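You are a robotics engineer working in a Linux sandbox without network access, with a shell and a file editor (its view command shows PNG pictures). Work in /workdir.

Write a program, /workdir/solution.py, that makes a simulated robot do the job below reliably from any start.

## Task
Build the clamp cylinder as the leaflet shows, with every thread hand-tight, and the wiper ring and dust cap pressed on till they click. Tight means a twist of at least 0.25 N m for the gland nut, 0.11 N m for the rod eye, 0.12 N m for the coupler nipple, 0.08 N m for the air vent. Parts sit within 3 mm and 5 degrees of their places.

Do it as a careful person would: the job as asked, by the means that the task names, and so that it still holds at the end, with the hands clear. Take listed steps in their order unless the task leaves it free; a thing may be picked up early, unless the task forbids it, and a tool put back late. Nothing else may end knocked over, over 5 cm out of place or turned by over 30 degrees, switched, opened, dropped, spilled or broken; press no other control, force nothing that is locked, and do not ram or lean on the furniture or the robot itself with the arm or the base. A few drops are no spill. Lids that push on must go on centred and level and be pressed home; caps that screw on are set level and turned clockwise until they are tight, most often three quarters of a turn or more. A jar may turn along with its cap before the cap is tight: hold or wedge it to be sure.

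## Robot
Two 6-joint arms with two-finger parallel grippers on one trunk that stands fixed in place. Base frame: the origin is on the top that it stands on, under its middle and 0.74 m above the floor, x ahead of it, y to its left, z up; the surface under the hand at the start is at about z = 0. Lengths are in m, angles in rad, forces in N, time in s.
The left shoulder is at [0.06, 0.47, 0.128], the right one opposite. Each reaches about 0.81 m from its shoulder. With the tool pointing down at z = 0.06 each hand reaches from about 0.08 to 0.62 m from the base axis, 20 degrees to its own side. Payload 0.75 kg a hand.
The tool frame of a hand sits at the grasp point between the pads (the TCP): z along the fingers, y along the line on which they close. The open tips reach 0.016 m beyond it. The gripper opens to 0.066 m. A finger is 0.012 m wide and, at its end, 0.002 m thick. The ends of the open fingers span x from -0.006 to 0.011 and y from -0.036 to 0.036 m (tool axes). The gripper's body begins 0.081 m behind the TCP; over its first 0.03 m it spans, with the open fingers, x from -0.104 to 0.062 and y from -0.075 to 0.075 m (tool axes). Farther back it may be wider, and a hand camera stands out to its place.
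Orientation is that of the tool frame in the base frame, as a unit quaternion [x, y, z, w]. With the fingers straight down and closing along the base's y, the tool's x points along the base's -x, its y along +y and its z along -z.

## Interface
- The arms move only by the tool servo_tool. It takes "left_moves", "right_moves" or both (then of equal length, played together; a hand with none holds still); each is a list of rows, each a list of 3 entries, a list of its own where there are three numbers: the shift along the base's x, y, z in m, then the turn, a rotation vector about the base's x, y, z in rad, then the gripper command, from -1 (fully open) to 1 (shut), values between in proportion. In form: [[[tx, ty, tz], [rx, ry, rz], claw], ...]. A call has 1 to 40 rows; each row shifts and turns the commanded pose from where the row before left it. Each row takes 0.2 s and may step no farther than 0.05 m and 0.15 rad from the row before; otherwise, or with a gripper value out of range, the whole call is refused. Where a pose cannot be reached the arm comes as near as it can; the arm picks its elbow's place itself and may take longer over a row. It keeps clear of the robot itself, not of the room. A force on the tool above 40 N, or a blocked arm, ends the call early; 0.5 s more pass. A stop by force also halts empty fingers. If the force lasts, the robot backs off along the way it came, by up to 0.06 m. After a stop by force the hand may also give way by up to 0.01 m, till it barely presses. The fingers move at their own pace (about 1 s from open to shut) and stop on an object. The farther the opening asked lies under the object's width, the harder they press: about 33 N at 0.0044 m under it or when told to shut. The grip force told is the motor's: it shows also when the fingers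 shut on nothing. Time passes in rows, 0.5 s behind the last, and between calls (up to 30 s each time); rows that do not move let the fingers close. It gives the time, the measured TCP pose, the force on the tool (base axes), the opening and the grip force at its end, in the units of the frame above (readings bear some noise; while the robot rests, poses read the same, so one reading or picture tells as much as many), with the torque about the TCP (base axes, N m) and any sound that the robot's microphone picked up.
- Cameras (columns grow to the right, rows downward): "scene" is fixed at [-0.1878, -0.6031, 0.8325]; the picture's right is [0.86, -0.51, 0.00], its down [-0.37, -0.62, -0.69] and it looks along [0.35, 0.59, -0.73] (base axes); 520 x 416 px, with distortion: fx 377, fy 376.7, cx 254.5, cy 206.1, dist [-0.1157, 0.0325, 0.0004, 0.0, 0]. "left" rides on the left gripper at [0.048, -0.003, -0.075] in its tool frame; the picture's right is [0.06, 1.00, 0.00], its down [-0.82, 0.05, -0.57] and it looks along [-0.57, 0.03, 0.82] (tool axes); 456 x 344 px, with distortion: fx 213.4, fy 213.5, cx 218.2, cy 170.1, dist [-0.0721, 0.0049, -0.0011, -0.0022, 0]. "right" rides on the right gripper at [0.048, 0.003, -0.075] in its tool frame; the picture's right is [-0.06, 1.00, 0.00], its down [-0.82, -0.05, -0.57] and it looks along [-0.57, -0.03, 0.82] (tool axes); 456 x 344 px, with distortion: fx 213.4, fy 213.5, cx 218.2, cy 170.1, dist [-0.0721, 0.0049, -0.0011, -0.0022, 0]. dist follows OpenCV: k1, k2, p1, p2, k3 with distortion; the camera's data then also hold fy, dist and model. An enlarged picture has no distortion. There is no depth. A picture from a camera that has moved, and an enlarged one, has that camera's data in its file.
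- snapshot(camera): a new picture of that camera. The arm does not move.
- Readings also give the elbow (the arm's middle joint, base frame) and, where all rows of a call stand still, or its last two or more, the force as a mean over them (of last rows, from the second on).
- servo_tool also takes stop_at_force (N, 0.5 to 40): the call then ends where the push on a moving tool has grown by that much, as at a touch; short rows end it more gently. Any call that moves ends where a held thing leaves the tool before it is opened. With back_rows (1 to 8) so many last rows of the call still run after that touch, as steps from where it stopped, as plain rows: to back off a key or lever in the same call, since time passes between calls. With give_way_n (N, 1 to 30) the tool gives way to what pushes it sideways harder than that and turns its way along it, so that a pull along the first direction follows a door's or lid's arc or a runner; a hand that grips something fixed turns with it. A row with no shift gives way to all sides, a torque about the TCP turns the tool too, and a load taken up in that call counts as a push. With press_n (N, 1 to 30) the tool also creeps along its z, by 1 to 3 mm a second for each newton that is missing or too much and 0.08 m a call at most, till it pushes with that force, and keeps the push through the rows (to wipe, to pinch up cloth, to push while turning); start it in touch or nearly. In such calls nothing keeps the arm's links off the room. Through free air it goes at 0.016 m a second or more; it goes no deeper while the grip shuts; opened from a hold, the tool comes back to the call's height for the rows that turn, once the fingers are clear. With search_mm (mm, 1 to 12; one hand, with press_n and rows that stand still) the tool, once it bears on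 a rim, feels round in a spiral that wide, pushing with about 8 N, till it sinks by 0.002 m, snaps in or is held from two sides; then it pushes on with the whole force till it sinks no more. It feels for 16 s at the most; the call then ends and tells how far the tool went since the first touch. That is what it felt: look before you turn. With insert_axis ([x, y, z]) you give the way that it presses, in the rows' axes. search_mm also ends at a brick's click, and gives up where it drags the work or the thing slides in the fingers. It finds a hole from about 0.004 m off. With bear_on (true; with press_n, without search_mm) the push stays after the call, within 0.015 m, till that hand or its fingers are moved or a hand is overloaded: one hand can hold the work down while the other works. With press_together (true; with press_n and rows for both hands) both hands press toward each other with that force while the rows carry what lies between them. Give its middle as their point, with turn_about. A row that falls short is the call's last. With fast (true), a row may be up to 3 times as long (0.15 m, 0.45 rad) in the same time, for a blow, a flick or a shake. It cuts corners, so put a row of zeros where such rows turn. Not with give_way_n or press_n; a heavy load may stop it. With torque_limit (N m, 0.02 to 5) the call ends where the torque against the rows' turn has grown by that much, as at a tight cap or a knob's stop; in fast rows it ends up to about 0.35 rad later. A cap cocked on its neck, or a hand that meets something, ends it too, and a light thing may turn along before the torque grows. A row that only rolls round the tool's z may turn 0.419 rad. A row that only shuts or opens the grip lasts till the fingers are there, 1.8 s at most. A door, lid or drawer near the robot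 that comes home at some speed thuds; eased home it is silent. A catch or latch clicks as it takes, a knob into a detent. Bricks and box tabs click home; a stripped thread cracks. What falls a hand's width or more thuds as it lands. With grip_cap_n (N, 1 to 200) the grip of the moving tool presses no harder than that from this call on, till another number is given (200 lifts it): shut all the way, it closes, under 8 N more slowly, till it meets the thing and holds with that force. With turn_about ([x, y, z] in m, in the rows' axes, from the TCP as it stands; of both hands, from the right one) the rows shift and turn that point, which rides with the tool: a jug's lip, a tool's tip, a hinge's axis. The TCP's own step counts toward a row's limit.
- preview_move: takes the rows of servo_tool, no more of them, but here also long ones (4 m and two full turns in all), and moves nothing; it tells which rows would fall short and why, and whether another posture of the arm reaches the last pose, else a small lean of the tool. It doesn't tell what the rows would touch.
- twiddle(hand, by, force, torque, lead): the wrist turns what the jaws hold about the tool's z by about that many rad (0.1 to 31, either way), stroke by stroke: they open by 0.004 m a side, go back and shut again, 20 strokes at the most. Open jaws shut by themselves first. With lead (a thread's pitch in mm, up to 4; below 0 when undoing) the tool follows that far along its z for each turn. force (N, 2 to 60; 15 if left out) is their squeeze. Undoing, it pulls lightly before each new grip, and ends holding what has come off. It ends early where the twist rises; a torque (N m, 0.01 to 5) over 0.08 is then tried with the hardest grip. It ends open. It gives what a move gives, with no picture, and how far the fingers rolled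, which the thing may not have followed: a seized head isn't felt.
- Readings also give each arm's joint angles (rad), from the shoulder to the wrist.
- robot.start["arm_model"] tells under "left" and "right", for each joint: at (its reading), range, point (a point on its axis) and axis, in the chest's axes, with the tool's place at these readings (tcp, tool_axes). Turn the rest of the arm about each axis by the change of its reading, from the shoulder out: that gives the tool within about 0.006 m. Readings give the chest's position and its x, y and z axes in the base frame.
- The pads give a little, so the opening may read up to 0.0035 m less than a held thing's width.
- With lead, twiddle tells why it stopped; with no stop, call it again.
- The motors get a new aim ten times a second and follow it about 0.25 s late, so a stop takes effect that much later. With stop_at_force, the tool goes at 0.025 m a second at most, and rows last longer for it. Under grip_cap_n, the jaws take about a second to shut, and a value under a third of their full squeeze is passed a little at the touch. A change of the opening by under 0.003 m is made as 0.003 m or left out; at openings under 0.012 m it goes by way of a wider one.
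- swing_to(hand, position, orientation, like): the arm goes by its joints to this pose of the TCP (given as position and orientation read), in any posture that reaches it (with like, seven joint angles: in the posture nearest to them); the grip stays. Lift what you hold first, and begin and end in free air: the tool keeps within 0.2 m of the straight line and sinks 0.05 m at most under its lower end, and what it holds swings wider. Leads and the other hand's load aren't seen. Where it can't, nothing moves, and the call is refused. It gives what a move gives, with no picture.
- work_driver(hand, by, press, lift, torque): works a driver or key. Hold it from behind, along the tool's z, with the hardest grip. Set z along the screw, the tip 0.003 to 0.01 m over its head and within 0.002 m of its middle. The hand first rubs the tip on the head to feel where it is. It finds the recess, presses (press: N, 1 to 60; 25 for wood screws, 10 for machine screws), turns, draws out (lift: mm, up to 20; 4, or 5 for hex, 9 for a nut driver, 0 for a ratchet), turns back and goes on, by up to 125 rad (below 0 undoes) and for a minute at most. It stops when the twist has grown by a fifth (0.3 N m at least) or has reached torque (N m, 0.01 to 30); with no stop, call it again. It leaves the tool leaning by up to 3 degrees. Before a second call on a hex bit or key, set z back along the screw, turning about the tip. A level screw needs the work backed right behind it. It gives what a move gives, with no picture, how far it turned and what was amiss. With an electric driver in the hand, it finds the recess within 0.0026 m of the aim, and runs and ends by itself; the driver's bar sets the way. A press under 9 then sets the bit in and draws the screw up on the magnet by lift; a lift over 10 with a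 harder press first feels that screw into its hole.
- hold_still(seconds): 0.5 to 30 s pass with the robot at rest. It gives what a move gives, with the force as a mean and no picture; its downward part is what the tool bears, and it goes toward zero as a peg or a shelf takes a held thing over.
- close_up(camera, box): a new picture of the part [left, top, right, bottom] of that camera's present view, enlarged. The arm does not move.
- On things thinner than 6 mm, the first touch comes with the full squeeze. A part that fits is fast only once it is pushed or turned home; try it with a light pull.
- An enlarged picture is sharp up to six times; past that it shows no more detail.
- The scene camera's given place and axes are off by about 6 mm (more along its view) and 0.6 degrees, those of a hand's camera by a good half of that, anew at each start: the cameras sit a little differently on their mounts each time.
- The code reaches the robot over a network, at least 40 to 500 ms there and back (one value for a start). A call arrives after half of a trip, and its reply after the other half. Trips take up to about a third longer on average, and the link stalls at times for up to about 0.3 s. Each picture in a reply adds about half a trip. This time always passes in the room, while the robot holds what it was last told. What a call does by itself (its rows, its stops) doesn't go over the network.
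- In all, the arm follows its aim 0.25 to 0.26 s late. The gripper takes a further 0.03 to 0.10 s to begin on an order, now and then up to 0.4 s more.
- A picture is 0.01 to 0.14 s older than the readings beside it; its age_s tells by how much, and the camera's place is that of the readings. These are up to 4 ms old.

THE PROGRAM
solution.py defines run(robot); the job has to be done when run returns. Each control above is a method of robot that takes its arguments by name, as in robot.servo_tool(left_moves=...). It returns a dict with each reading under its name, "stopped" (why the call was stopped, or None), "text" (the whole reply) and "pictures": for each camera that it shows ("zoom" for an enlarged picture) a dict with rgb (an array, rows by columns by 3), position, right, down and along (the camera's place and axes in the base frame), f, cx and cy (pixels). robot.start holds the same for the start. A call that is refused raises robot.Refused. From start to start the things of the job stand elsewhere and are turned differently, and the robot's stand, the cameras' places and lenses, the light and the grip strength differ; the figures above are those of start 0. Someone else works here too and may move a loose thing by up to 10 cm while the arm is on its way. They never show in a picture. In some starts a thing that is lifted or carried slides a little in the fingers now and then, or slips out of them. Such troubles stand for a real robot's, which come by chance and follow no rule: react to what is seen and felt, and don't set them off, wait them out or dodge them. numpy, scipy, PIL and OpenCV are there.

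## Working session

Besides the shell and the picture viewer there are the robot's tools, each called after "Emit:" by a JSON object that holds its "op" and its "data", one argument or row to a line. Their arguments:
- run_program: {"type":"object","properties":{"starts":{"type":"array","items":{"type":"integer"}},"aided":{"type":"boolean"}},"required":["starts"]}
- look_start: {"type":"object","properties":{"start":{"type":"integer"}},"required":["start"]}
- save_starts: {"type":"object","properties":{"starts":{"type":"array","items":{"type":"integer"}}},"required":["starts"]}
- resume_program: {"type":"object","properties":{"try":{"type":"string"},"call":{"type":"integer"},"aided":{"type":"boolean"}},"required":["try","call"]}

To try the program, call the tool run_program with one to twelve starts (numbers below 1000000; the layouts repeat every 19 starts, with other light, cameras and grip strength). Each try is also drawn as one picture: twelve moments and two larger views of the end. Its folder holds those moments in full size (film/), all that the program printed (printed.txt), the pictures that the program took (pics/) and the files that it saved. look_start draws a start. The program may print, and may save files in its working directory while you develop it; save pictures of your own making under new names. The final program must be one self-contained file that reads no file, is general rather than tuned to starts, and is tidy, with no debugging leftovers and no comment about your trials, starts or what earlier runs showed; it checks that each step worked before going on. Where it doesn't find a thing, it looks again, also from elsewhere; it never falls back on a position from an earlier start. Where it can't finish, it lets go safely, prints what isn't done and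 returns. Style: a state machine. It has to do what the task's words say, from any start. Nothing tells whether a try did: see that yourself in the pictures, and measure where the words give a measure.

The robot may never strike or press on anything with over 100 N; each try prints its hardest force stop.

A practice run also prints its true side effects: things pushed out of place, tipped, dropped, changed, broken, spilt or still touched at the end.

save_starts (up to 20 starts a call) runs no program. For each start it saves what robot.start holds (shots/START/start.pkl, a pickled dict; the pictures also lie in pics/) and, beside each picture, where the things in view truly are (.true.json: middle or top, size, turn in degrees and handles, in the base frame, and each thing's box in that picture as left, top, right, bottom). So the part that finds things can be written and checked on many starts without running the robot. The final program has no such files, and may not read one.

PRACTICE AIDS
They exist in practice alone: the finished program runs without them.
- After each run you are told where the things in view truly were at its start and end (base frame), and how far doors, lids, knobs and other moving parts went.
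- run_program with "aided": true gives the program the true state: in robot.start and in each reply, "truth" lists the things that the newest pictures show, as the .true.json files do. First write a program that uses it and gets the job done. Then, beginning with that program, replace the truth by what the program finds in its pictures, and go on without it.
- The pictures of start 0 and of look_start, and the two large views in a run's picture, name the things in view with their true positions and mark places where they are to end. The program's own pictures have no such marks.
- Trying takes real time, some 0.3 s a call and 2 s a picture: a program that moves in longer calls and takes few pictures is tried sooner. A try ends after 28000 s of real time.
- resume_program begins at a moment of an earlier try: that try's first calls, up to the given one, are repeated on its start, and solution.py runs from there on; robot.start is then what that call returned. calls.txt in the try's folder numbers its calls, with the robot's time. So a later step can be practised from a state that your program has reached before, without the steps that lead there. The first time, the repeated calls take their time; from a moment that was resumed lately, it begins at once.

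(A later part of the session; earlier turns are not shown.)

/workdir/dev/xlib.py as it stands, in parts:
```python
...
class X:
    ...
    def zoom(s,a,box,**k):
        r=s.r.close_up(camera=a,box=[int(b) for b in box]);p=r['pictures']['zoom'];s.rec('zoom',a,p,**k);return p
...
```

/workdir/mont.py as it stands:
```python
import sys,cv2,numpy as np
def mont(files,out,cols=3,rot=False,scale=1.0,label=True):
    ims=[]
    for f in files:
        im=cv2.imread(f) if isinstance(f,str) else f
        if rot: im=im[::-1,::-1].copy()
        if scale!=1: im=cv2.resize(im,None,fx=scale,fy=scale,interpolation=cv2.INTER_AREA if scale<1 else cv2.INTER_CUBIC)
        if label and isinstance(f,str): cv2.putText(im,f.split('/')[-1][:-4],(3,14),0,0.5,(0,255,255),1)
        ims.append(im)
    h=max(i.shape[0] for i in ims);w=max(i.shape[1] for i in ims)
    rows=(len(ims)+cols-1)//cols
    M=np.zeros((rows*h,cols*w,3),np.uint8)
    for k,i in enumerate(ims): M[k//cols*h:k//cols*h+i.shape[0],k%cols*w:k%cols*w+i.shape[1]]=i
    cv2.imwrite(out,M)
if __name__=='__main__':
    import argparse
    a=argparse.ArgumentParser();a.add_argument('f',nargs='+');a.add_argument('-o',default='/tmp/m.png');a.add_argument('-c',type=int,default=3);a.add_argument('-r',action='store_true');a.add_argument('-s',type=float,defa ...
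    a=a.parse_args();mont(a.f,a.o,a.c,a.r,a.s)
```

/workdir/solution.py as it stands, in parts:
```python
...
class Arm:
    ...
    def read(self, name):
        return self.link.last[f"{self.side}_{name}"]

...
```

View /workdir/runs/094_start6006/film.png

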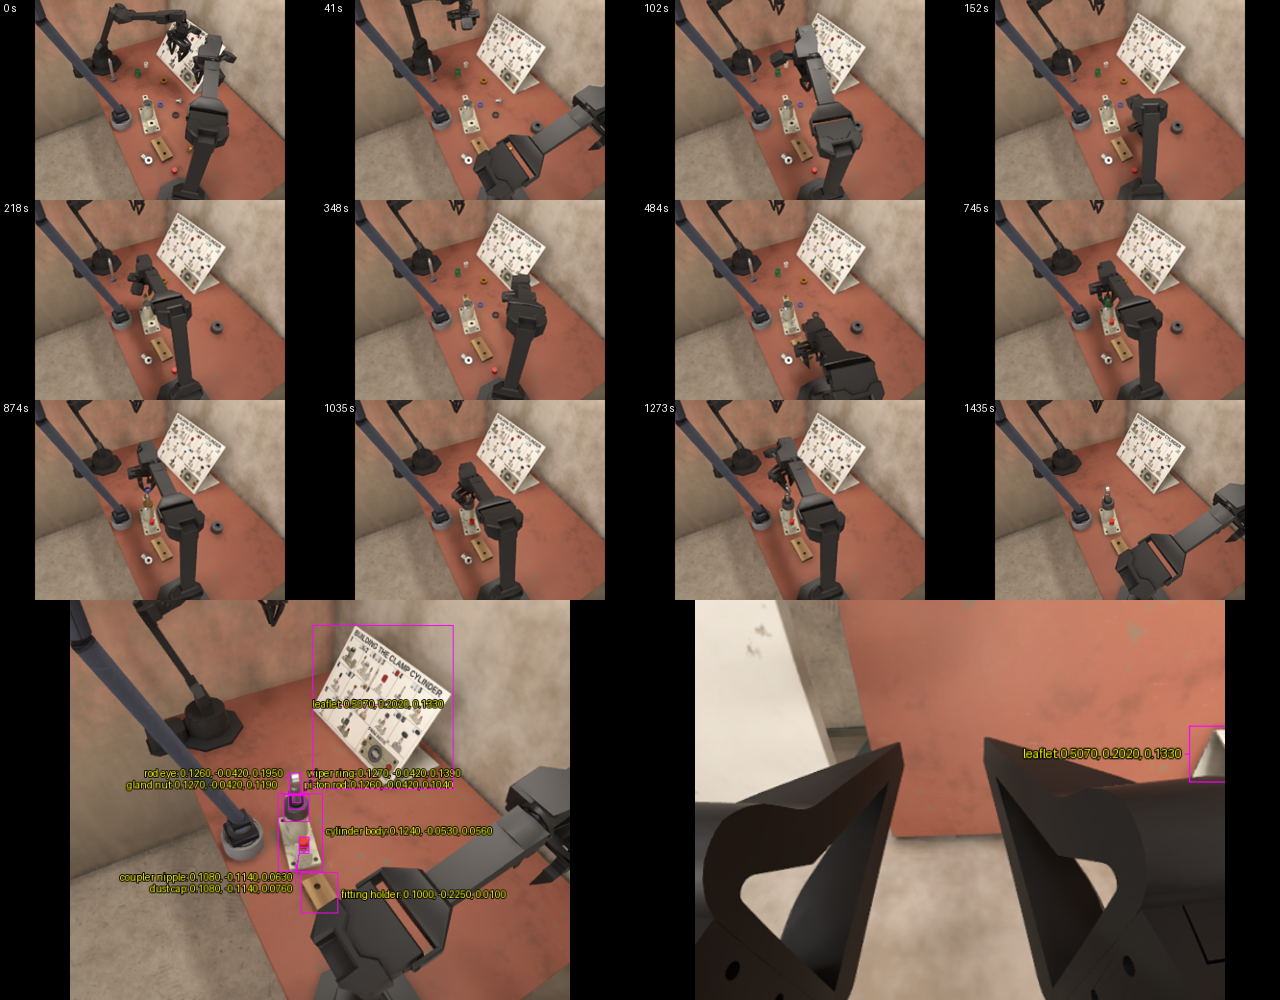

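Emit:
{"op": "run_program", "data": {
  "starts": [6012,6013,6014,6015,6016,6017,6018,141421,271828,314159,577215,866025]
}}

```text
start 6012: the program ran to its end; ended at 1338 s after 717 calls; force stops 0; side effects: none; picture: runs/095_start6012/film.png
truly, at the start (base frame, m): cylinder body middle [0.072, 0.209, 0.056], turned -118.0 degrees; piston rod middle [0.185, 0.173, 0.08], turned 6.0 degrees; stop tube middle [0.363, 0.08, 0.015], turned 110.0 degrees; return spring middle [0.289, 0.327, 0.027], turned 108.0 degrees; guide bush middle [0.201, 0.289, 0.011], turned -7.0 degrees; rod seal middle [0.252, 0.126, 0.004], turned 21.0 degrees; coupler nipple middle [0.292, -0.177, 0.011], turned 103.0 degrees; air vent middle [0.239, -0.22, 0.009], turned -103.0 degrees; dust cap middle [0.159, 0.05, 0.011], turned -138.0 degrees; gland nut middle [0.165, -0.05, 0.02], turned -95.0 degrees; wiper ring middle [0.362, -0.179, 0.006], turned -91.0 degrees; rod eye middle [0.035, -0.144, 0.011], turned 164.0 degrees; leaflet middle [0.463, 0.33, 0.133], turned -91.0 degrees
truly, at the end (base frame, m): cylinder body middle [0.071, 0.217, 0.056], turned -118.0 degrees; piston rod middle [0.077, 0.227, 0.104], turned -40.0 degrees; stop tube middle [0.077, 0.227, 0.059], turned 109.0 degrees; return spring middle [0.076, 0.228, 0.071], turned 32.0 degrees; guide bush middle [0.077, 0.227, 0.109], turned -67.0 degrees; rod seal middle [0.077, 0.227, 0.124], turned -37.0 degrees; coupler nipple middle [0.042, 0.161, 0.063], turned 13.0 degrees; dust cap middle [0.042, 0.161, 0.076], turned -156.0 degrees; gland nut middle [0.077, 0.227, 0.119], turned 42.0 degrees; wiper ring middle [0.077, 0.227, 0.139], turned -76.0 degrees; rod eye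 middle [0.077, 0.227, 0.195], turned 61.0 degrees; leaflet middle [0.463, 0.33, 0.133], turned -91.0 degrees
The cylinder is built.

start 6013: the program ran to its end; ended at 1654 s after 892 calls; force stops 0; side effects: none; picture: runs/095_start6013/film.png
truly, at the start (base frame, m): cylinder body middle [0.252, 0.004, 0.056], turned 139.0 degrees; piston rod middle [0.253, 0.194, 0.08], turned -160.0 degrees; stop tube middle [0.31, 0.168, 0.015], turned -113.0 degrees; return spring middle [0.221, 0.441, 0.027], turned 87.0 degrees; guide bush middle [0.162, 0.14, 0.011], turned 156.0 degrees; rod seal middle [0.363, 0.127, 0.004], turned 114.0 degrees; coupler nipple middle [0.042, -0.081, 0.011], turned 0.0 degrees; air vent middle [0.163, -0.313, 0.009], turned -154.0 degrees; dust cap middle [0.267, -0.279, 0.011], turned 172.0 degrees; gland nut middle [0.317, -0.153, 0.02], turned -37.0 degrees; wiper ring middle [0.262, -0.367, 0.006], turned 65.0 degrees; rod eye middle [0.335, -0.276, 0.011], turned -19.0 degrees; leaflet middle [0.503, 0.3, 0.133], turned -90.0 degrees; fitting holder middle [0.1, -0.175, 0.01], turned -90.0 degrees
truly, at the end (base frame, m): cylinder body middle [0.251, 0.002, 0.056], turned 135.0 degrees; piston rod middle [0.259, -0.006, 0.104], turned 36.0 degrees; stop tube middle [0.259, -0.007, 0.059], turned -88.0 degrees; return spring middle [0.26, -0.006, 0.071], turned 95.0 degrees; guide bush middle [0.259, -0.007, 0.109], turned -45.0 degrees; rod seal middle [0.259, -0.006, 0.124], turned 117.0 degrees; coupler nipple middle [0.206, 0.046, 0.063], turned 89.0 degrees; air vent middle [0.301, -0.049, 0.095], turned 162.0 degrees; dust cap middle [0.206, 0.046, 0.076], turned -123.0 degrees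; gland nut middle [0.259, -0.007, 0.119], turned 116.0 degrees; wiper ring middle [0.259, -0.007, 0.139], turned 110.0 degrees; rod eye middle [0.259, -0.006, 0.195], turned 135.0 degrees; leaflet middle [0.503, 0.3, 0.133], turned -90.0 degrees
regrip: the hand cannot get at the rod eye
The cylinder is built.

start 6014: the program ran to its end; ended at 1748 s after 995 calls; force stops 0; side effects: none; picture: runs/095_start6014/film.png
truly, at the start (base frame, m): cylinder body middle [0.217, 0.006, 0.056], turned -90.0 degrees; piston rod middle [0.222, 0.146, 0.08], turned 176.0 degrees; stop tube middle [0.087, 0.164, 0.015], turned 129.0 degrees; return spring middle [0.172, 0.371, 0.027], turned 107.0 degrees; guide bush middle [0.299, -0.05, 0.011], turned 89.0 degrees; rod seal middle [0.121, -0.048, 0.004], turned 141.0 degrees; coupler nipple middle [0.096, -0.103, 0.011], turned 107.0 degrees; air vent middle [0.273, -0.387, 0.009], turned 112.0 degrees; dust cap middle [0.317, -0.176, 0.011], turned -98.0 degrees; gland nut middle [0.13, -0.338, 0.02], turned 80.0 degrees; wiper ring middle [0.226, -0.198, 0.006], turned 82.0 degrees; rod eye middle [0.233, -0.125, 0.011], turned -57.0 degrees; leaflet middle [0.453, 0.107, 0.133], turned -95.0 degrees; fitting holder middle [0.1, -0.225, 0.01], turned -90.0 degrees
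truly, at the end (base frame, m): cylinder body middle [0.218, 0.005, 0.056], turned -90.0 degrees; piston rod middle [0.218, 0.017, 0.104], turned -20.0 degrees; stop tube middle [0.218, 0.017, 0.059], turned -51.0 degrees; return spring middle [0.217, 0.017, 0.071], turned 29.0 degrees; coupler nipple middle [0.218, -0.057, 0.063], turned 118.0 degrees; air vent middle [0.218, 0.077, 0.095], turned -61.0 degrees; dust cap middle [0.218, -0.057, 0.078], turned -94.0 degrees; gland nut middle [0.218, 0.017, 0.119], turned -84.0 degrees; wiper ring middle [0.218, 0.017, 0.139], turned 148.0 degrees; rod eye middle [0.218, 0.017, 0.195], turned -90.0 degrees; fitting holder middle [0.1, -0.225, 0.01], turned -90.0 degrees; leaflet middle [0.453, 0.107, 0.133], turned -95.0 degrees
The cylinder is built.

start 6015: the program ran to its end; ended at 1624 s after 992 calls; force stops 0; side effects: none; picture: runs/095_start6015/film.png
truly, at the start (base frame, m): cylinder body middle [0.085, -0.115, 0.056], turned 11.0 degrees; piston rod middle [0.201, 0.15, 0.08], turned 157.0 degrees; stop tube middle [-0.034, 0.263, 0.015], turned -55.0 degrees; return spring middle [0.28, 0.207, 0.027], turned -59.0 degrees; guide bush middle [-0.007, 0.153, 0.011], turned 108.0 degrees; rod seal middle [0.113, 0.236, 0.004], turned 63.0 degrees; coupler nipple middle [0.251, -0.124, 0.011], turned -59.0 degrees; air vent middle [0.014, -0.344, 0.009], turned 100.0 degrees; dust cap middle [0.083, -0.346, 0.011], turned 6.0 degrees; gland nut middle [0.142, -0.218, 0.02], turned 11.0 degrees; wiper ring middle [0.101, 0.06, 0.006], turned -119.0 degrees; rod eye middle [0.322, -0.173, 0.011], turned 91.0 degrees; leaflet middle [0.449, 0.12, 0.133], turned -86.0 degrees
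truly, at the end (base frame, m): cylinder body middle [0.085, -0.116, 0.056], turned 9.0 degrees; piston rod middle [0.073, -0.118, 0.104], turned 105.0 degrees; guide bush middle [0.074, -0.118, 0.109], turned -165.0 degrees; rod seal middle [0.073, -0.118, 0.124], turned 94.0 degrees; coupler nipple middle [0.147, -0.107, 0.063], turned 177.0 degrees; air vent middle [0.015, -0.127, 0.095], turned -51.0 degrees; dust cap middle [0.147, -0.107, 0.076], turned 26.0 degrees; gland nut middle [0.074, -0.118, 0.119], turned -176.0 degrees; wiper ring middle [0.074, -0.118, 0.139], turned -91.0 degrees; rod eye middle [0.073, -0.118, 0.195], turned -171.0 degrees; leaflet middle [0.449, 0.12, 0.133], turned -86.0 degrees
set_down: the air vent is not where it was
pick: the fingers did not close on the rod seal
pick: the rod seal is not where it was
The cylinder is built.

start 6016: the program ran to its end; ended at 1407 s after 800 calls; force stops 0; side effects: none; picture: runs/095_start6016/film.png
truly, at the start (base frame, m): cylinder body middle [0.128, -0.014, 0.056], turned -97.0 degrees; piston rod middle [0.282, -0.133, 0.08], turned 56.0 degrees; stop tube middle [0.318, 0.03, 0.015], turned -104.0 degrees; return spring middle [0.145, 0.223, 0.027], turned -163.0 degrees; guide bush middle [0.056, 0.257, 0.011], turned 128.0 degrees; rod seal middle [0.247, 0.088, 0.004], turned -54.0 degrees; coupler nipple middle [0.038, -0.087, 0.011], turned 79.0 degrees; air vent middle [0.143, -0.192, 0.009], turned 30.0 degrees; dust cap middle [-0.046, -0.316, 0.011], turned -22.0 degrees; gland nut middle [0.232, 0.011, 0.02], turned -53.0 degrees; wiper ring middle [0.282, -0.233, 0.006], turned -9.0 degrees; rod eye middle [-0.045, -0.238, 0.011],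 turned 103.0 degrees; leaflet middle [0.461, 0.135, 0.133], turned -90.0 degrees; fitting holder middle [0.05, -0.275, 0.01], turned -90.0 degrees
truly, at the end (base frame, m): cylinder body middle [0.128, -0.017, 0.056], turned -98.0 degrees; piston rod middle [0.129, -0.005, 0.104], turned -89.0 degrees; return spring middle [0.13, -0.005, 0.071], turned -107.0 degrees; guide bush middle [0.129, -0.006, 0.109], turned 149.0 degrees; coupler nipple middle [0.119, -0.079, 0.063], turned -1.0 degrees; air vent middle [0.137, 0.054, 0.095], turned -1.0 degrees; dust cap middle [0.119, -0.079, 0.076], turned -64.0 degrees; gland nut middle [0.129, -0.006, 0.119], turned 131.0 degrees; wiper ring middle [0.129, -0.006, 0.139], turned 24.0 degrees; rod eye middle [0.129, -0.005, 0.195], turned -98.0 degrees; leaflet middle [0.461, 0.135, 0.133], turned -90.0 degrees; fitting holder middle [0.05, -0.275, 0.01], turned -90.0 degrees
regrip: the fingers did not close on the return spring
The cylinder is built.

start 6017: the program ran to its end; ended at 1511 s after 769 calls; force stops 0; side effects: none; picture: runs/095_start6017/film.png
truly, at the start (base frame, m): cylinder body middle [0.213, -0.006, 0.056], turned 180.0 degrees; piston rod middle [0.277, 0.096, 0.08], turned 48.0 degrees; stop tube middle [0.199, 0.459, 0.015], turned 110.0 degrees; return spring middle [0.072, 0.093, 0.027], turned -47.0 degrees; guide bush middle [0.001, 0.095, 0.011], turned -156.0 degrees; rod seal middle [0.199, 0.193, 0.004], turned -24.0 degrees; coupler nipple middle [0.077, 0.158, 0.011], turned 133.0 degrees; air vent middle [0.254, -0.271, 0.009], turned -154.0 degrees; dust cap middle [0.302, -0.263, 0.011], turned -76.0 degrees; gland nut middle [0.162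, -0.136, 0.02], turned 151.0 degrees; wiper ring middle [0.19, -0.23, 0.006], turned 4.0 degrees; rod eye middle [0.128, -0.233, 0.011], turned 98.0 degrees; leaflet middle [0.438, 0.256, 0.133], turned -96.0 degrees; fitting holder middle [0.05, -0.175, 0.01], turned -90.0 degrees
truly, at the end (base frame, m): cylinder body middle [0.213, -0.007, 0.056], turned 176.0 degrees; piston rod middle [0.225, -0.008, 0.104], turned -30.0 degrees; stop tube middle [0.225, -0.008, 0.059], turned -32.0 degrees; return spring middle [0.225, -0.009, 0.071], turned -3.0 degrees; guide bush middle [0.225, -0.008, 0.109], turned -50.0 degrees; rod seal middle [0.225, -0.008, 0.124], turned 117.0 degrees; coupler nipple middle [0.151, -0.003, 0.063], turned -73.0 degrees; air vent middle [0.285, -0.012, 0.095], turned 161.0 degrees; dust cap middle [0.151, -0.003, 0.077], turned -52.0 degrees; gland nut middle [0.225, -0.008, 0.119], turned -11.0 degrees; wiper ring middle [0.225, -0.008, 0.139], turned 61.0 degrees; rod eye middle [0.225, -0.008, 0.195], turned -4.0 degrees; leaflet middle [0.438, 0.256, 0.133], turned -96.0 degrees
pick: the guide bush is not where it was
The cylinder is built.

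start 6018: the program ran to its end; ended at 1388 s after 786 calls; force stops 0; side effects: none; picture: runs/095_start6018/film.png
truly, at the start (base frame, m): cylinder body middle [0.272, 0.081, 0.056], turned 158.0 degrees; piston rod middle [0.297, -0.066, 0.08], turned 75.0 degrees; stop tube middle [0.178, 0.282, 0.015], turned 148.0 degrees; return spring middle [0.316, 0.212, 0.027], turned 153.0 degrees; guide bush middle [0.119, 0.187, 0.011], turned -7.0 degrees; rod seal middle [0.164, 0.354, 0.004], turned 88.0 degrees; coupler nipple middle [0.008, -0.275, 0.011], turned -107.0 degrees; air vent middle [0.088, -0.08, 0.009], turned 7.0 degrees; dust cap middle [0.133, -0.067, 0.011], turned 21.0 degrees; gland nut middle [0.246, -0.206, 0.02], turned 146.0 degrees; wiper ring middle [0.14, 0.001, 0.006], turned -73.0 degrees; rod eye middle [0.219, -0.311, 0.011], turned -75.0 degrees; leaflet middle [0.51, 0.231, 0.133], turned -94.0 degrees; fitting holder middle [0.1, -0.225, 0.01], turned -90.0 degrees
truly, at the end (base frame, m): cylinder body middle [0.272, 0.083, 0.056], turned 157.0 degrees; piston rod middle [0.282, 0.078, 0.104], turned 94.0 degrees; return spring middle [0.282, 0.078, 0.071], turned 2.0 degrees; guide bush middle [0.282, 0.078, 0.109], turned 9.0 degrees; coupler nipple middle [0.214, 0.107, 0.063], turned -75.0 degrees; air vent middle [0.338, 0.055, 0.095], turned 105.0 degrees; dust cap middle [0.214, 0.107, 0.076], turned 37.0 degrees; gland nut middle [0.282, 0.078, 0.119], turned 18.0 degrees; wiper ring middle [0.282, 0.078, 0.139], turned -43.0 degrees; rod eye middle [0.282, 0.078, 0.195], turned 158.0 degrees; leaflet middle [0.51, 0.231, 0.133], turned -94.0 degrees; fitting holder middle [0.1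, -0.225, 0.01], turned -90.0 degrees
The cylinder is built.

start 141421: the program ran to its end; ended at 1697 s after 839 calls; force stops 0; side effects: none; picture: runs/095_start141421/film.png
truly, at the start (base frame, m): cylinder body middle [0.048, 0.177, 0.056], turned -81.0 degrees; piston rod middle [0.307, 0.1, 0.08], turned -133.0 degrees; stop tube middle [0.226, 0.18, 0.015], turned -12.0 degrees; return spring middle [0.244, 0.312, 0.027], turned 4.0 degrees; guide bush middle [0.148, 0.28, 0.011], turned 10.0 degrees; rod seal middle [0.185, -0.028, 0.004], turned 64.0 degrees; coupler nipple middle [0.194, -0.444, 0.011], turned -144.0 degrees; air vent middle [0.233, -0.074, 0.009], turned -91.0 degrees; dust cap middle [0.324, -0.259, 0.011], turned -84.0 degrees; gland nut middle [0.273, -0.002, 0.02], turned -167.0 degrees; wiper ring middle [0.389, -0.315, 0.006], turned -151.0 degrees; rod eye middle [0.13, -0.345, 0.011], turned -103.0 degrees; leaflet middle [0.484, 0.212, 0.133], turned -86.0 degrees; fitting holder middle [0.1, -0.225, 0.01], turned -90.0 degrees
truly, at the end (base frame, m): cylinder body middle [0.052, 0.185, 0.056], turned -82.0 degrees; piston rod middle [0.05, 0.197, 0.104], turned 39.0 degrees; guide bush middle [0.05, 0.197, 0.109], turned -19.0 degrees; rod seal middle [0.05, 0.197, 0.124], turned -111.0 degrees; coupler nipple middle [0.061, 0.123, 0.063], turned -42.0 degrees; air vent middle [0.041, 0.256, 0.095], turned -60.0 degrees; dust cap middle [0.061, 0.123, 0.076], turned -54.0 degrees; gland nut middle [0.05, 0.197, 0.119], turned -29.0 degrees; wiper ring middle [0.05, 0.197, 0.139], turned -104.0 degrees; rod eye middle [0.05, 0.197, 0.195], turned -83.0 degrees; leaflet middle [0.484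, 0.212, 0.133], turned -86.0 degrees; fitting holder middle [0.1, -0.225, 0.01], turned -90.0 degrees
The cylinder is built.

start 271828: the program ran to its end; ended at 1383 s after 809 calls; force stops 0; side effects: none; picture: runs/095_start271828/film.png
truly, at the start (base frame, m): cylinder body middle [0.272, 0.081, 0.056], turned 158.0 degrees; piston rod middle [0.297, -0.066, 0.08], turned 75.0 degrees; stop tube middle [0.178, 0.282, 0.015], turned 148.0 degrees; return spring middle [0.316, 0.212, 0.027], turned 153.0 degrees; guide bush middle [0.119, 0.187, 0.011], turned -7.0 degrees; rod seal middle [0.164, 0.354, 0.004], turned 88.0 degrees; coupler nipple middle [0.008, -0.275, 0.011], turned -107.0 degrees; air vent middle [0.088, -0.08, 0.009], turned 7.0 degrees; dust cap middle [0.133, -0.067, 0.011], turned 21.0 degrees; gland nut middle [0.246, -0.206, 0.02], turned 146.0 degrees; wiper ring middle [0.14, 0.001, 0.006], turned -73.0 degrees; rod eye middle [0.219, -0.311, 0.011], turned -75.0 degrees; leaflet middle [0.51, 0.231, 0.133], turned -94.0 degrees; fitting holder middle [0.1, -0.225, 0.01], turned -90.0 degrees
truly, at the end (base frame, m): cylinder body middle [0.272, 0.082, 0.056], turned 158.0 degrees; piston rod middle [0.283, 0.078, 0.104], turned 96.0 degrees; stop tube middle [0.283, 0.077, 0.059], turned 37.0 degrees; return spring middle [0.284, 0.078, 0.071], turned 4.0 degrees; guide bush middle [0.283, 0.078, 0.109], turned 10.0 degrees; coupler nipple middle [0.214, 0.105, 0.063], turned -74.0 degrees; air vent middle [0.339, 0.056, 0.095], turned 106.0 degrees; dust cap middle [0.214, 0.105, 0.076], turned 48.0 degrees; gland nut middle [0.283, 0.078, 0.119], turned 11.0 degrees; wiper ring middle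 [0.283, 0.078, 0.139], turned -43.0 degrees; rod eye middle [0.283, 0.078, 0.195], turned 160.0 degrees; leaflet middle [0.51, 0.231, 0.133], turned -94.0 degrees; fitting holder middle [0.1, -0.225, 0.01], turned -90.0 degrees
pick: the dust cap is not where it was
The cylinder is built.

start 314159: the program ran to its end; ended at 1372 s after 801 calls; force stops 0; side effects: none; picture: runs/095_start314159/film.png
truly, at the start (base frame, m): cylinder body middle [0.213, -0.006, 0.056], turned 180.0 degrees; piston rod middle [0.277, 0.096, 0.08], turned 48.0 degrees; stop tube middle [0.2, 0.459, 0.015], turned 110.0 degrees; guide bush middle [0.001, 0.095, 0.011], turned -156.0 degrees; rod seal middle [0.199, 0.193, 0.004], turned -24.0 degrees; coupler nipple middle [0.077, 0.158, 0.011], turned 133.0 degrees; air vent middle [0.254, -0.271, 0.009], turned -154.0 degrees; dust cap middle [0.302, -0.263, 0.011], turned -76.0 degrees; gland nut middle [0.162, -0.136, 0.02], turned 151.0 degrees; wiper ring middle [0.19, -0.23, 0.006], turned 4.0 degrees; rod eye middle [0.128, -0.234, 0.011], turned 98.0 degrees; leaflet middle [0.438, 0.255, 0.133], turned -96.0 degrees; fitting holder middle [0.05, -0.175, 0.01], turned -90.0 degrees
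truly, at the end (base frame, m): cylinder body middle [0.212, -0.008, 0.056], turned 178.0 degrees; piston rod middle [0.224, -0.008, 0.104], turned -131.0 degrees; stop tube middle [0.224, -0.008, 0.059], turned -34.0 degrees; return spring middle [0.223, -0.007, 0.071], turned -136.0 degrees; guide bush middle [0.224, -0.008, 0.109], turned -112.0 degrees; rod seal middle [0.224, -0.008, 0.124], turned 128.0 degrees; coupler nipple middle [0.149, -0.006, 0.063], turned -151.0 degrees; air vent middle [0.283, -0.01, 0.095], turned 164.0 degrees; dust cap middle [0.149, -0.006, 0.076], turned -52.0 degrees; gland nut middle [0.223, -0.008, 0.119], turned -26.0 degrees; wiper ring middle [0.223, -0.008, 0.139], turned 32.0 degrees; rod eye middle [0.224, -0.008, 0.195], turned 0.0 degrees; leaflet middle [0.438, 0.255, 0.133], turned -96.0 degrees
set_down: the wiper ring is not where it was
pick: the rod eye is not where it was
The cylinder is built.

start 577215: the program ran to its end; ended at 1642 s after 827 calls; force stops 0; side effects: none; picture: runs/095_start577215/film.png
truly, at the start (base frame, m): cylinder body middle [0.272, 0.081, 0.056], turned 158.0 degrees; piston rod middle [0.297, -0.066, 0.08], turned 75.0 degrees; stop tube middle [0.178, 0.282, 0.015], turned 148.0 degrees; return spring middle [0.316, 0.212, 0.027], turned 153.0 degrees; guide bush middle [0.119, 0.187, 0.011], turned -7.0 degrees; rod seal middle [0.164, 0.354, 0.004], turned 88.0 degrees; coupler nipple middle [0.008, -0.275, 0.011], turned -107.0 degrees; air vent middle [0.088, -0.08, 0.009], turned 7.0 degrees; dust cap middle [0.133, -0.067, 0.011], turned 21.0 degrees; gland nut middle [0.246, -0.206, 0.02], turned 146.0 degrees; wiper ring middle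 [0.14, 0.001, 0.006], turned -73.0 degrees; rod eye middle [0.219, -0.311, 0.011], turned -75.0 degrees; leaflet middle [0.51, 0.231, 0.133], turned -94.0 degrees; fitting holder middle [0.1, -0.225, 0.01], turned -90.0 degrees
truly, at the end (base frame, m): cylinder body middle [0.272, 0.083, 0.056], turned 156.0 degrees; piston rod middle [0.283, 0.078, 0.104], turned -38.0 degrees; guide bush middle [0.282, 0.078, 0.109], turned 6.0 degrees; coupler nipple middle [0.215, 0.108, 0.063], turned -77.0 degrees; air vent middle [0.337, 0.054, 0.095], turned 104.0 degrees; dust cap middle [0.215, 0.108, 0.076], turned 39.0 degrees; gland nut middle [0.282, 0.078, 0.119], turned 17.0 degrees; wiper ring middle [0.282, 0.078, 0.139], turned -44.0 degrees; rod eye middle [0.283, 0.078, 0.195], turned -23.0 degrees; leaflet middle [0.51, 0.231, 0.133], turned -94.0 degrees; fitting holder middle [0.1, -0.225, 0.01], turned -90.0 degrees
stop_over: stopped in row 7 (right hand): the held thing left the tool; the commanded pose is now the measured one
The cylinder is built.

start 866025: the program ran to its end; ended at 1538 s after 1025 calls; force stops 0; side effects: none; picture: runs/095_start866025/film.png
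truly, at the start (base frame, m): cylinder body middle [0.011, 0.162, 0.056], turned 91.0 degrees; piston rod middle [0.141, -0.067, 0.08], turned 33.0 degrees; stop tube middle [0.246, 0.298, 0.015], turned 112.0 degrees; return spring middle [0.114, 0.132, 0.027], turned -107.0 degrees; guide bush middle [0.259, 0.187, 0.011], turned 72.0 degrees; rod seal middle [0.191, 0.067, 0.004], turned 56.0 degrees; coupler nipple middle [0.267, -0.365, 0.011], turned 154.0 degrees; air vent middle [0.207, -0.365, 0.009], turned -77.0 degrees; dust cap middle [0.206, -0.08, 0.011], turned -141.0 degrees; gland nut middle [0.304, -0.148, 0.02], turned 95.0 degrees; wiper ring middle [0.015, -0.226, 0.006], turned 162.0 degrees; rod eye middle [0.221, -0.225, 0.011], turned 90.0 degrees; leaflet middle [0.479, 0.089, 0.133], turned -97.0 degrees; fitting holder middle [0.1, -0.225, 0.01], turned -90.0 degrees
truly, at the end (base frame, m): cylinder body middle [0.011, 0.165, 0.056], turned 90.0 degrees; piston rod middle [0.012, 0.153, 0.104], turned -103.0 degrees; return spring middle [0.01, 0.153, 0.071], turned 89.0 degrees; rod seal middle [0.012, 0.153, 0.124], turned -93.0 degrees; coupler nipple middle [0.011, 0.227, 0.063], turned -1.0 degrees; air vent middle [0.011, 0.093, 0.095], turned -1.0 degrees; dust cap middle [0.011, 0.227, 0.076], turned 157.0 degrees; gland nut middle [0.011, 0.153, 0.119], turned -116.0 degrees; wiper ring middle [0.011, 0.153, 0.139], turned 149.0 degrees; rod eye middle [0.012, 0.153, 0.195], turned -91.0 degrees; fitting holder middle [0.1, -0.225, 0.01], turned -90.0 degrees
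The cylinder is built.
```

```bash
cd /workdir/runs; ls 095_start6012 095_start6012/film; ls 095_start6012/pics | grep png | tail -8; head -5 095_start6014/calls.txt | cut -c1-200; grep -ic "click\|snap " 095_start6014/calls.txt; grep -n "press_n" 095_start6014/calls.txt | cut -c1-160 | head -40
```

```text
095_start6012:
calls.txt
film
film.png
pics
printed.txt
solution.py

095_start6012/film:
00_0s.png
01_39s.png
02_75s.png
03_140s.png
04_216s.png
05_315s.png
06_444s.png
07_622s.png
08_809s.png
09_1000s.png
10_1170s.png
11_1338s.png
707_zoom.png
708_zoom.png
733_zoom.png
734_zoom.png
760_zoom.png
761_zoom.png
773_zoom.png
774_zoom.png
1 4.1 s servo_tool
2 8.2 s servo_tool
3 12.4 s servo_tool
4 12.7 s snapshot
5 13.1 s close_up
0
```

```bash
cd /workdir/runs; python3 - <<'E'
import cv2,glob,numpy as np,re
def num(p): return int(p.split('/')[-1].split('_')[0])
# 6014: zooms with much red cap
ps=sorted(glob.glob('095_start6014/pics/*zoom.png'),key=num)
out=[]
for p in ps:
    im=cv2.imread(p).astype(float);r=((im[...,2]>2.3*im[...,1])&(im[...,2]>90)).mean()
    if r>.03: out.append(p)
print([num(p) for p in out])
print([num(p) for p in sorted(glob.glob('095_start6012/pics/*zoom.png'),key=num)][-12:])
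E
python3 /workdir/mont.py 095_start6012/pics/773_zoom.png 095_start6012/pics/760_zoom.png 095_start6012/pics/707_zoom.png -c 3 -s 0.8 -o /tmp/x.png
```

```text
[44, 516, 522, 524, 525, 537]
[684, 685, 695, 696, 707, 708, 733, 734, 760, 761, 773, 774]
```

View /tmp/x.png

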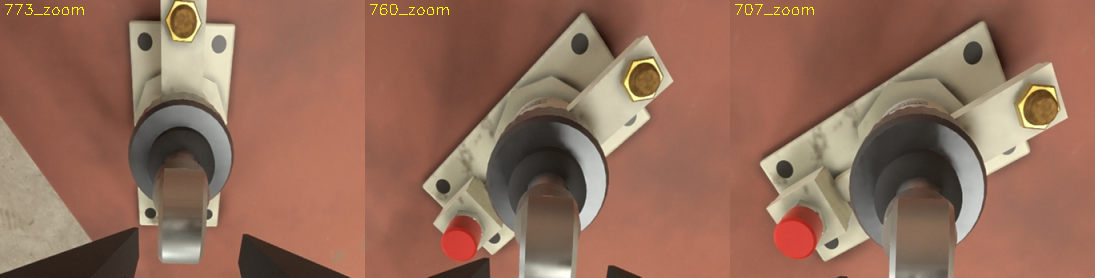

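```bash
cd /workdir; cmp solution.py dev/final_094.py && echo same; python3 - <<'E'
import ast,re,collections,io,tokenize
s=open('solution.py').read();t=ast.parse(s)
names=collections.Counter(tok.string for tok in tokenize.generate_tokens(io.StringIO(s).readline) if tok.type==tokenize.NAME)
defs=[n.name for n in ast.walk(t) if isinstance(n,(ast.FunctionDef,ast.ClassDef))]+[x.id for n in t.body if isinstance(n,ast.Assign) for g in n.targets for x in ast.walk(g) if isinstance(x,ast.Name)]
print('unused:',[d for d in defs if names[d]<2 and not d.startswith('__')])
attrs=collections.defaultdict(set)
for n in ast.walk(t):
    if isinstance(n,ast.Attribute): attrs[n.attr].add(type(n.ctx).__name__)
print('stored only:',[a for a,c in attrs.items() if c=={'Store'}])
for f in ast.walk(t):
    if isinstance(f,ast.FunctionDef):
        st={n.id for n in ast.walk(f) if isinstance(n,ast.Name) and isinstance(n.ctx,ast.Store)}|{a.arg for a in f.args.args};ld={n.id for n in ast.walk(f) if isinstance(n,ast.Name) and isinstance(n.ctx,ast.Load)}
        if st-ld-{'_','self'}: print(f.name,st-ld-{'_','self'})
E
grep -n -i "open(\|pickle\|truth\|imwrite\|debug\|trial\|todo:\|sys\.\|earlier run\|start [0-9]" solution.py; grep -n "print(" solution.py; grep -h "#" src/10_* src/20_* src/30_* src/55_* | cut -c1-150
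```

```text
same
unused: []
stored only: ['rgb']
edges {'eye'}
1811:                print(f"{self.state.__name__}: {trouble}")
1817:        print("Not done: " + ", ".join(map(str, self.todo)) if self.todo else "The cylinder is built.")
2186:            print(f"The {self.part} is at its seat, but it is not sure to be fast.")
# ---------------------------------------------------------------- poses
# ---------------------------------------------------------------- solids
# ---------------------------------------------------------------- the things, in mm
# ---------------------------------------------------------------- calibration
```

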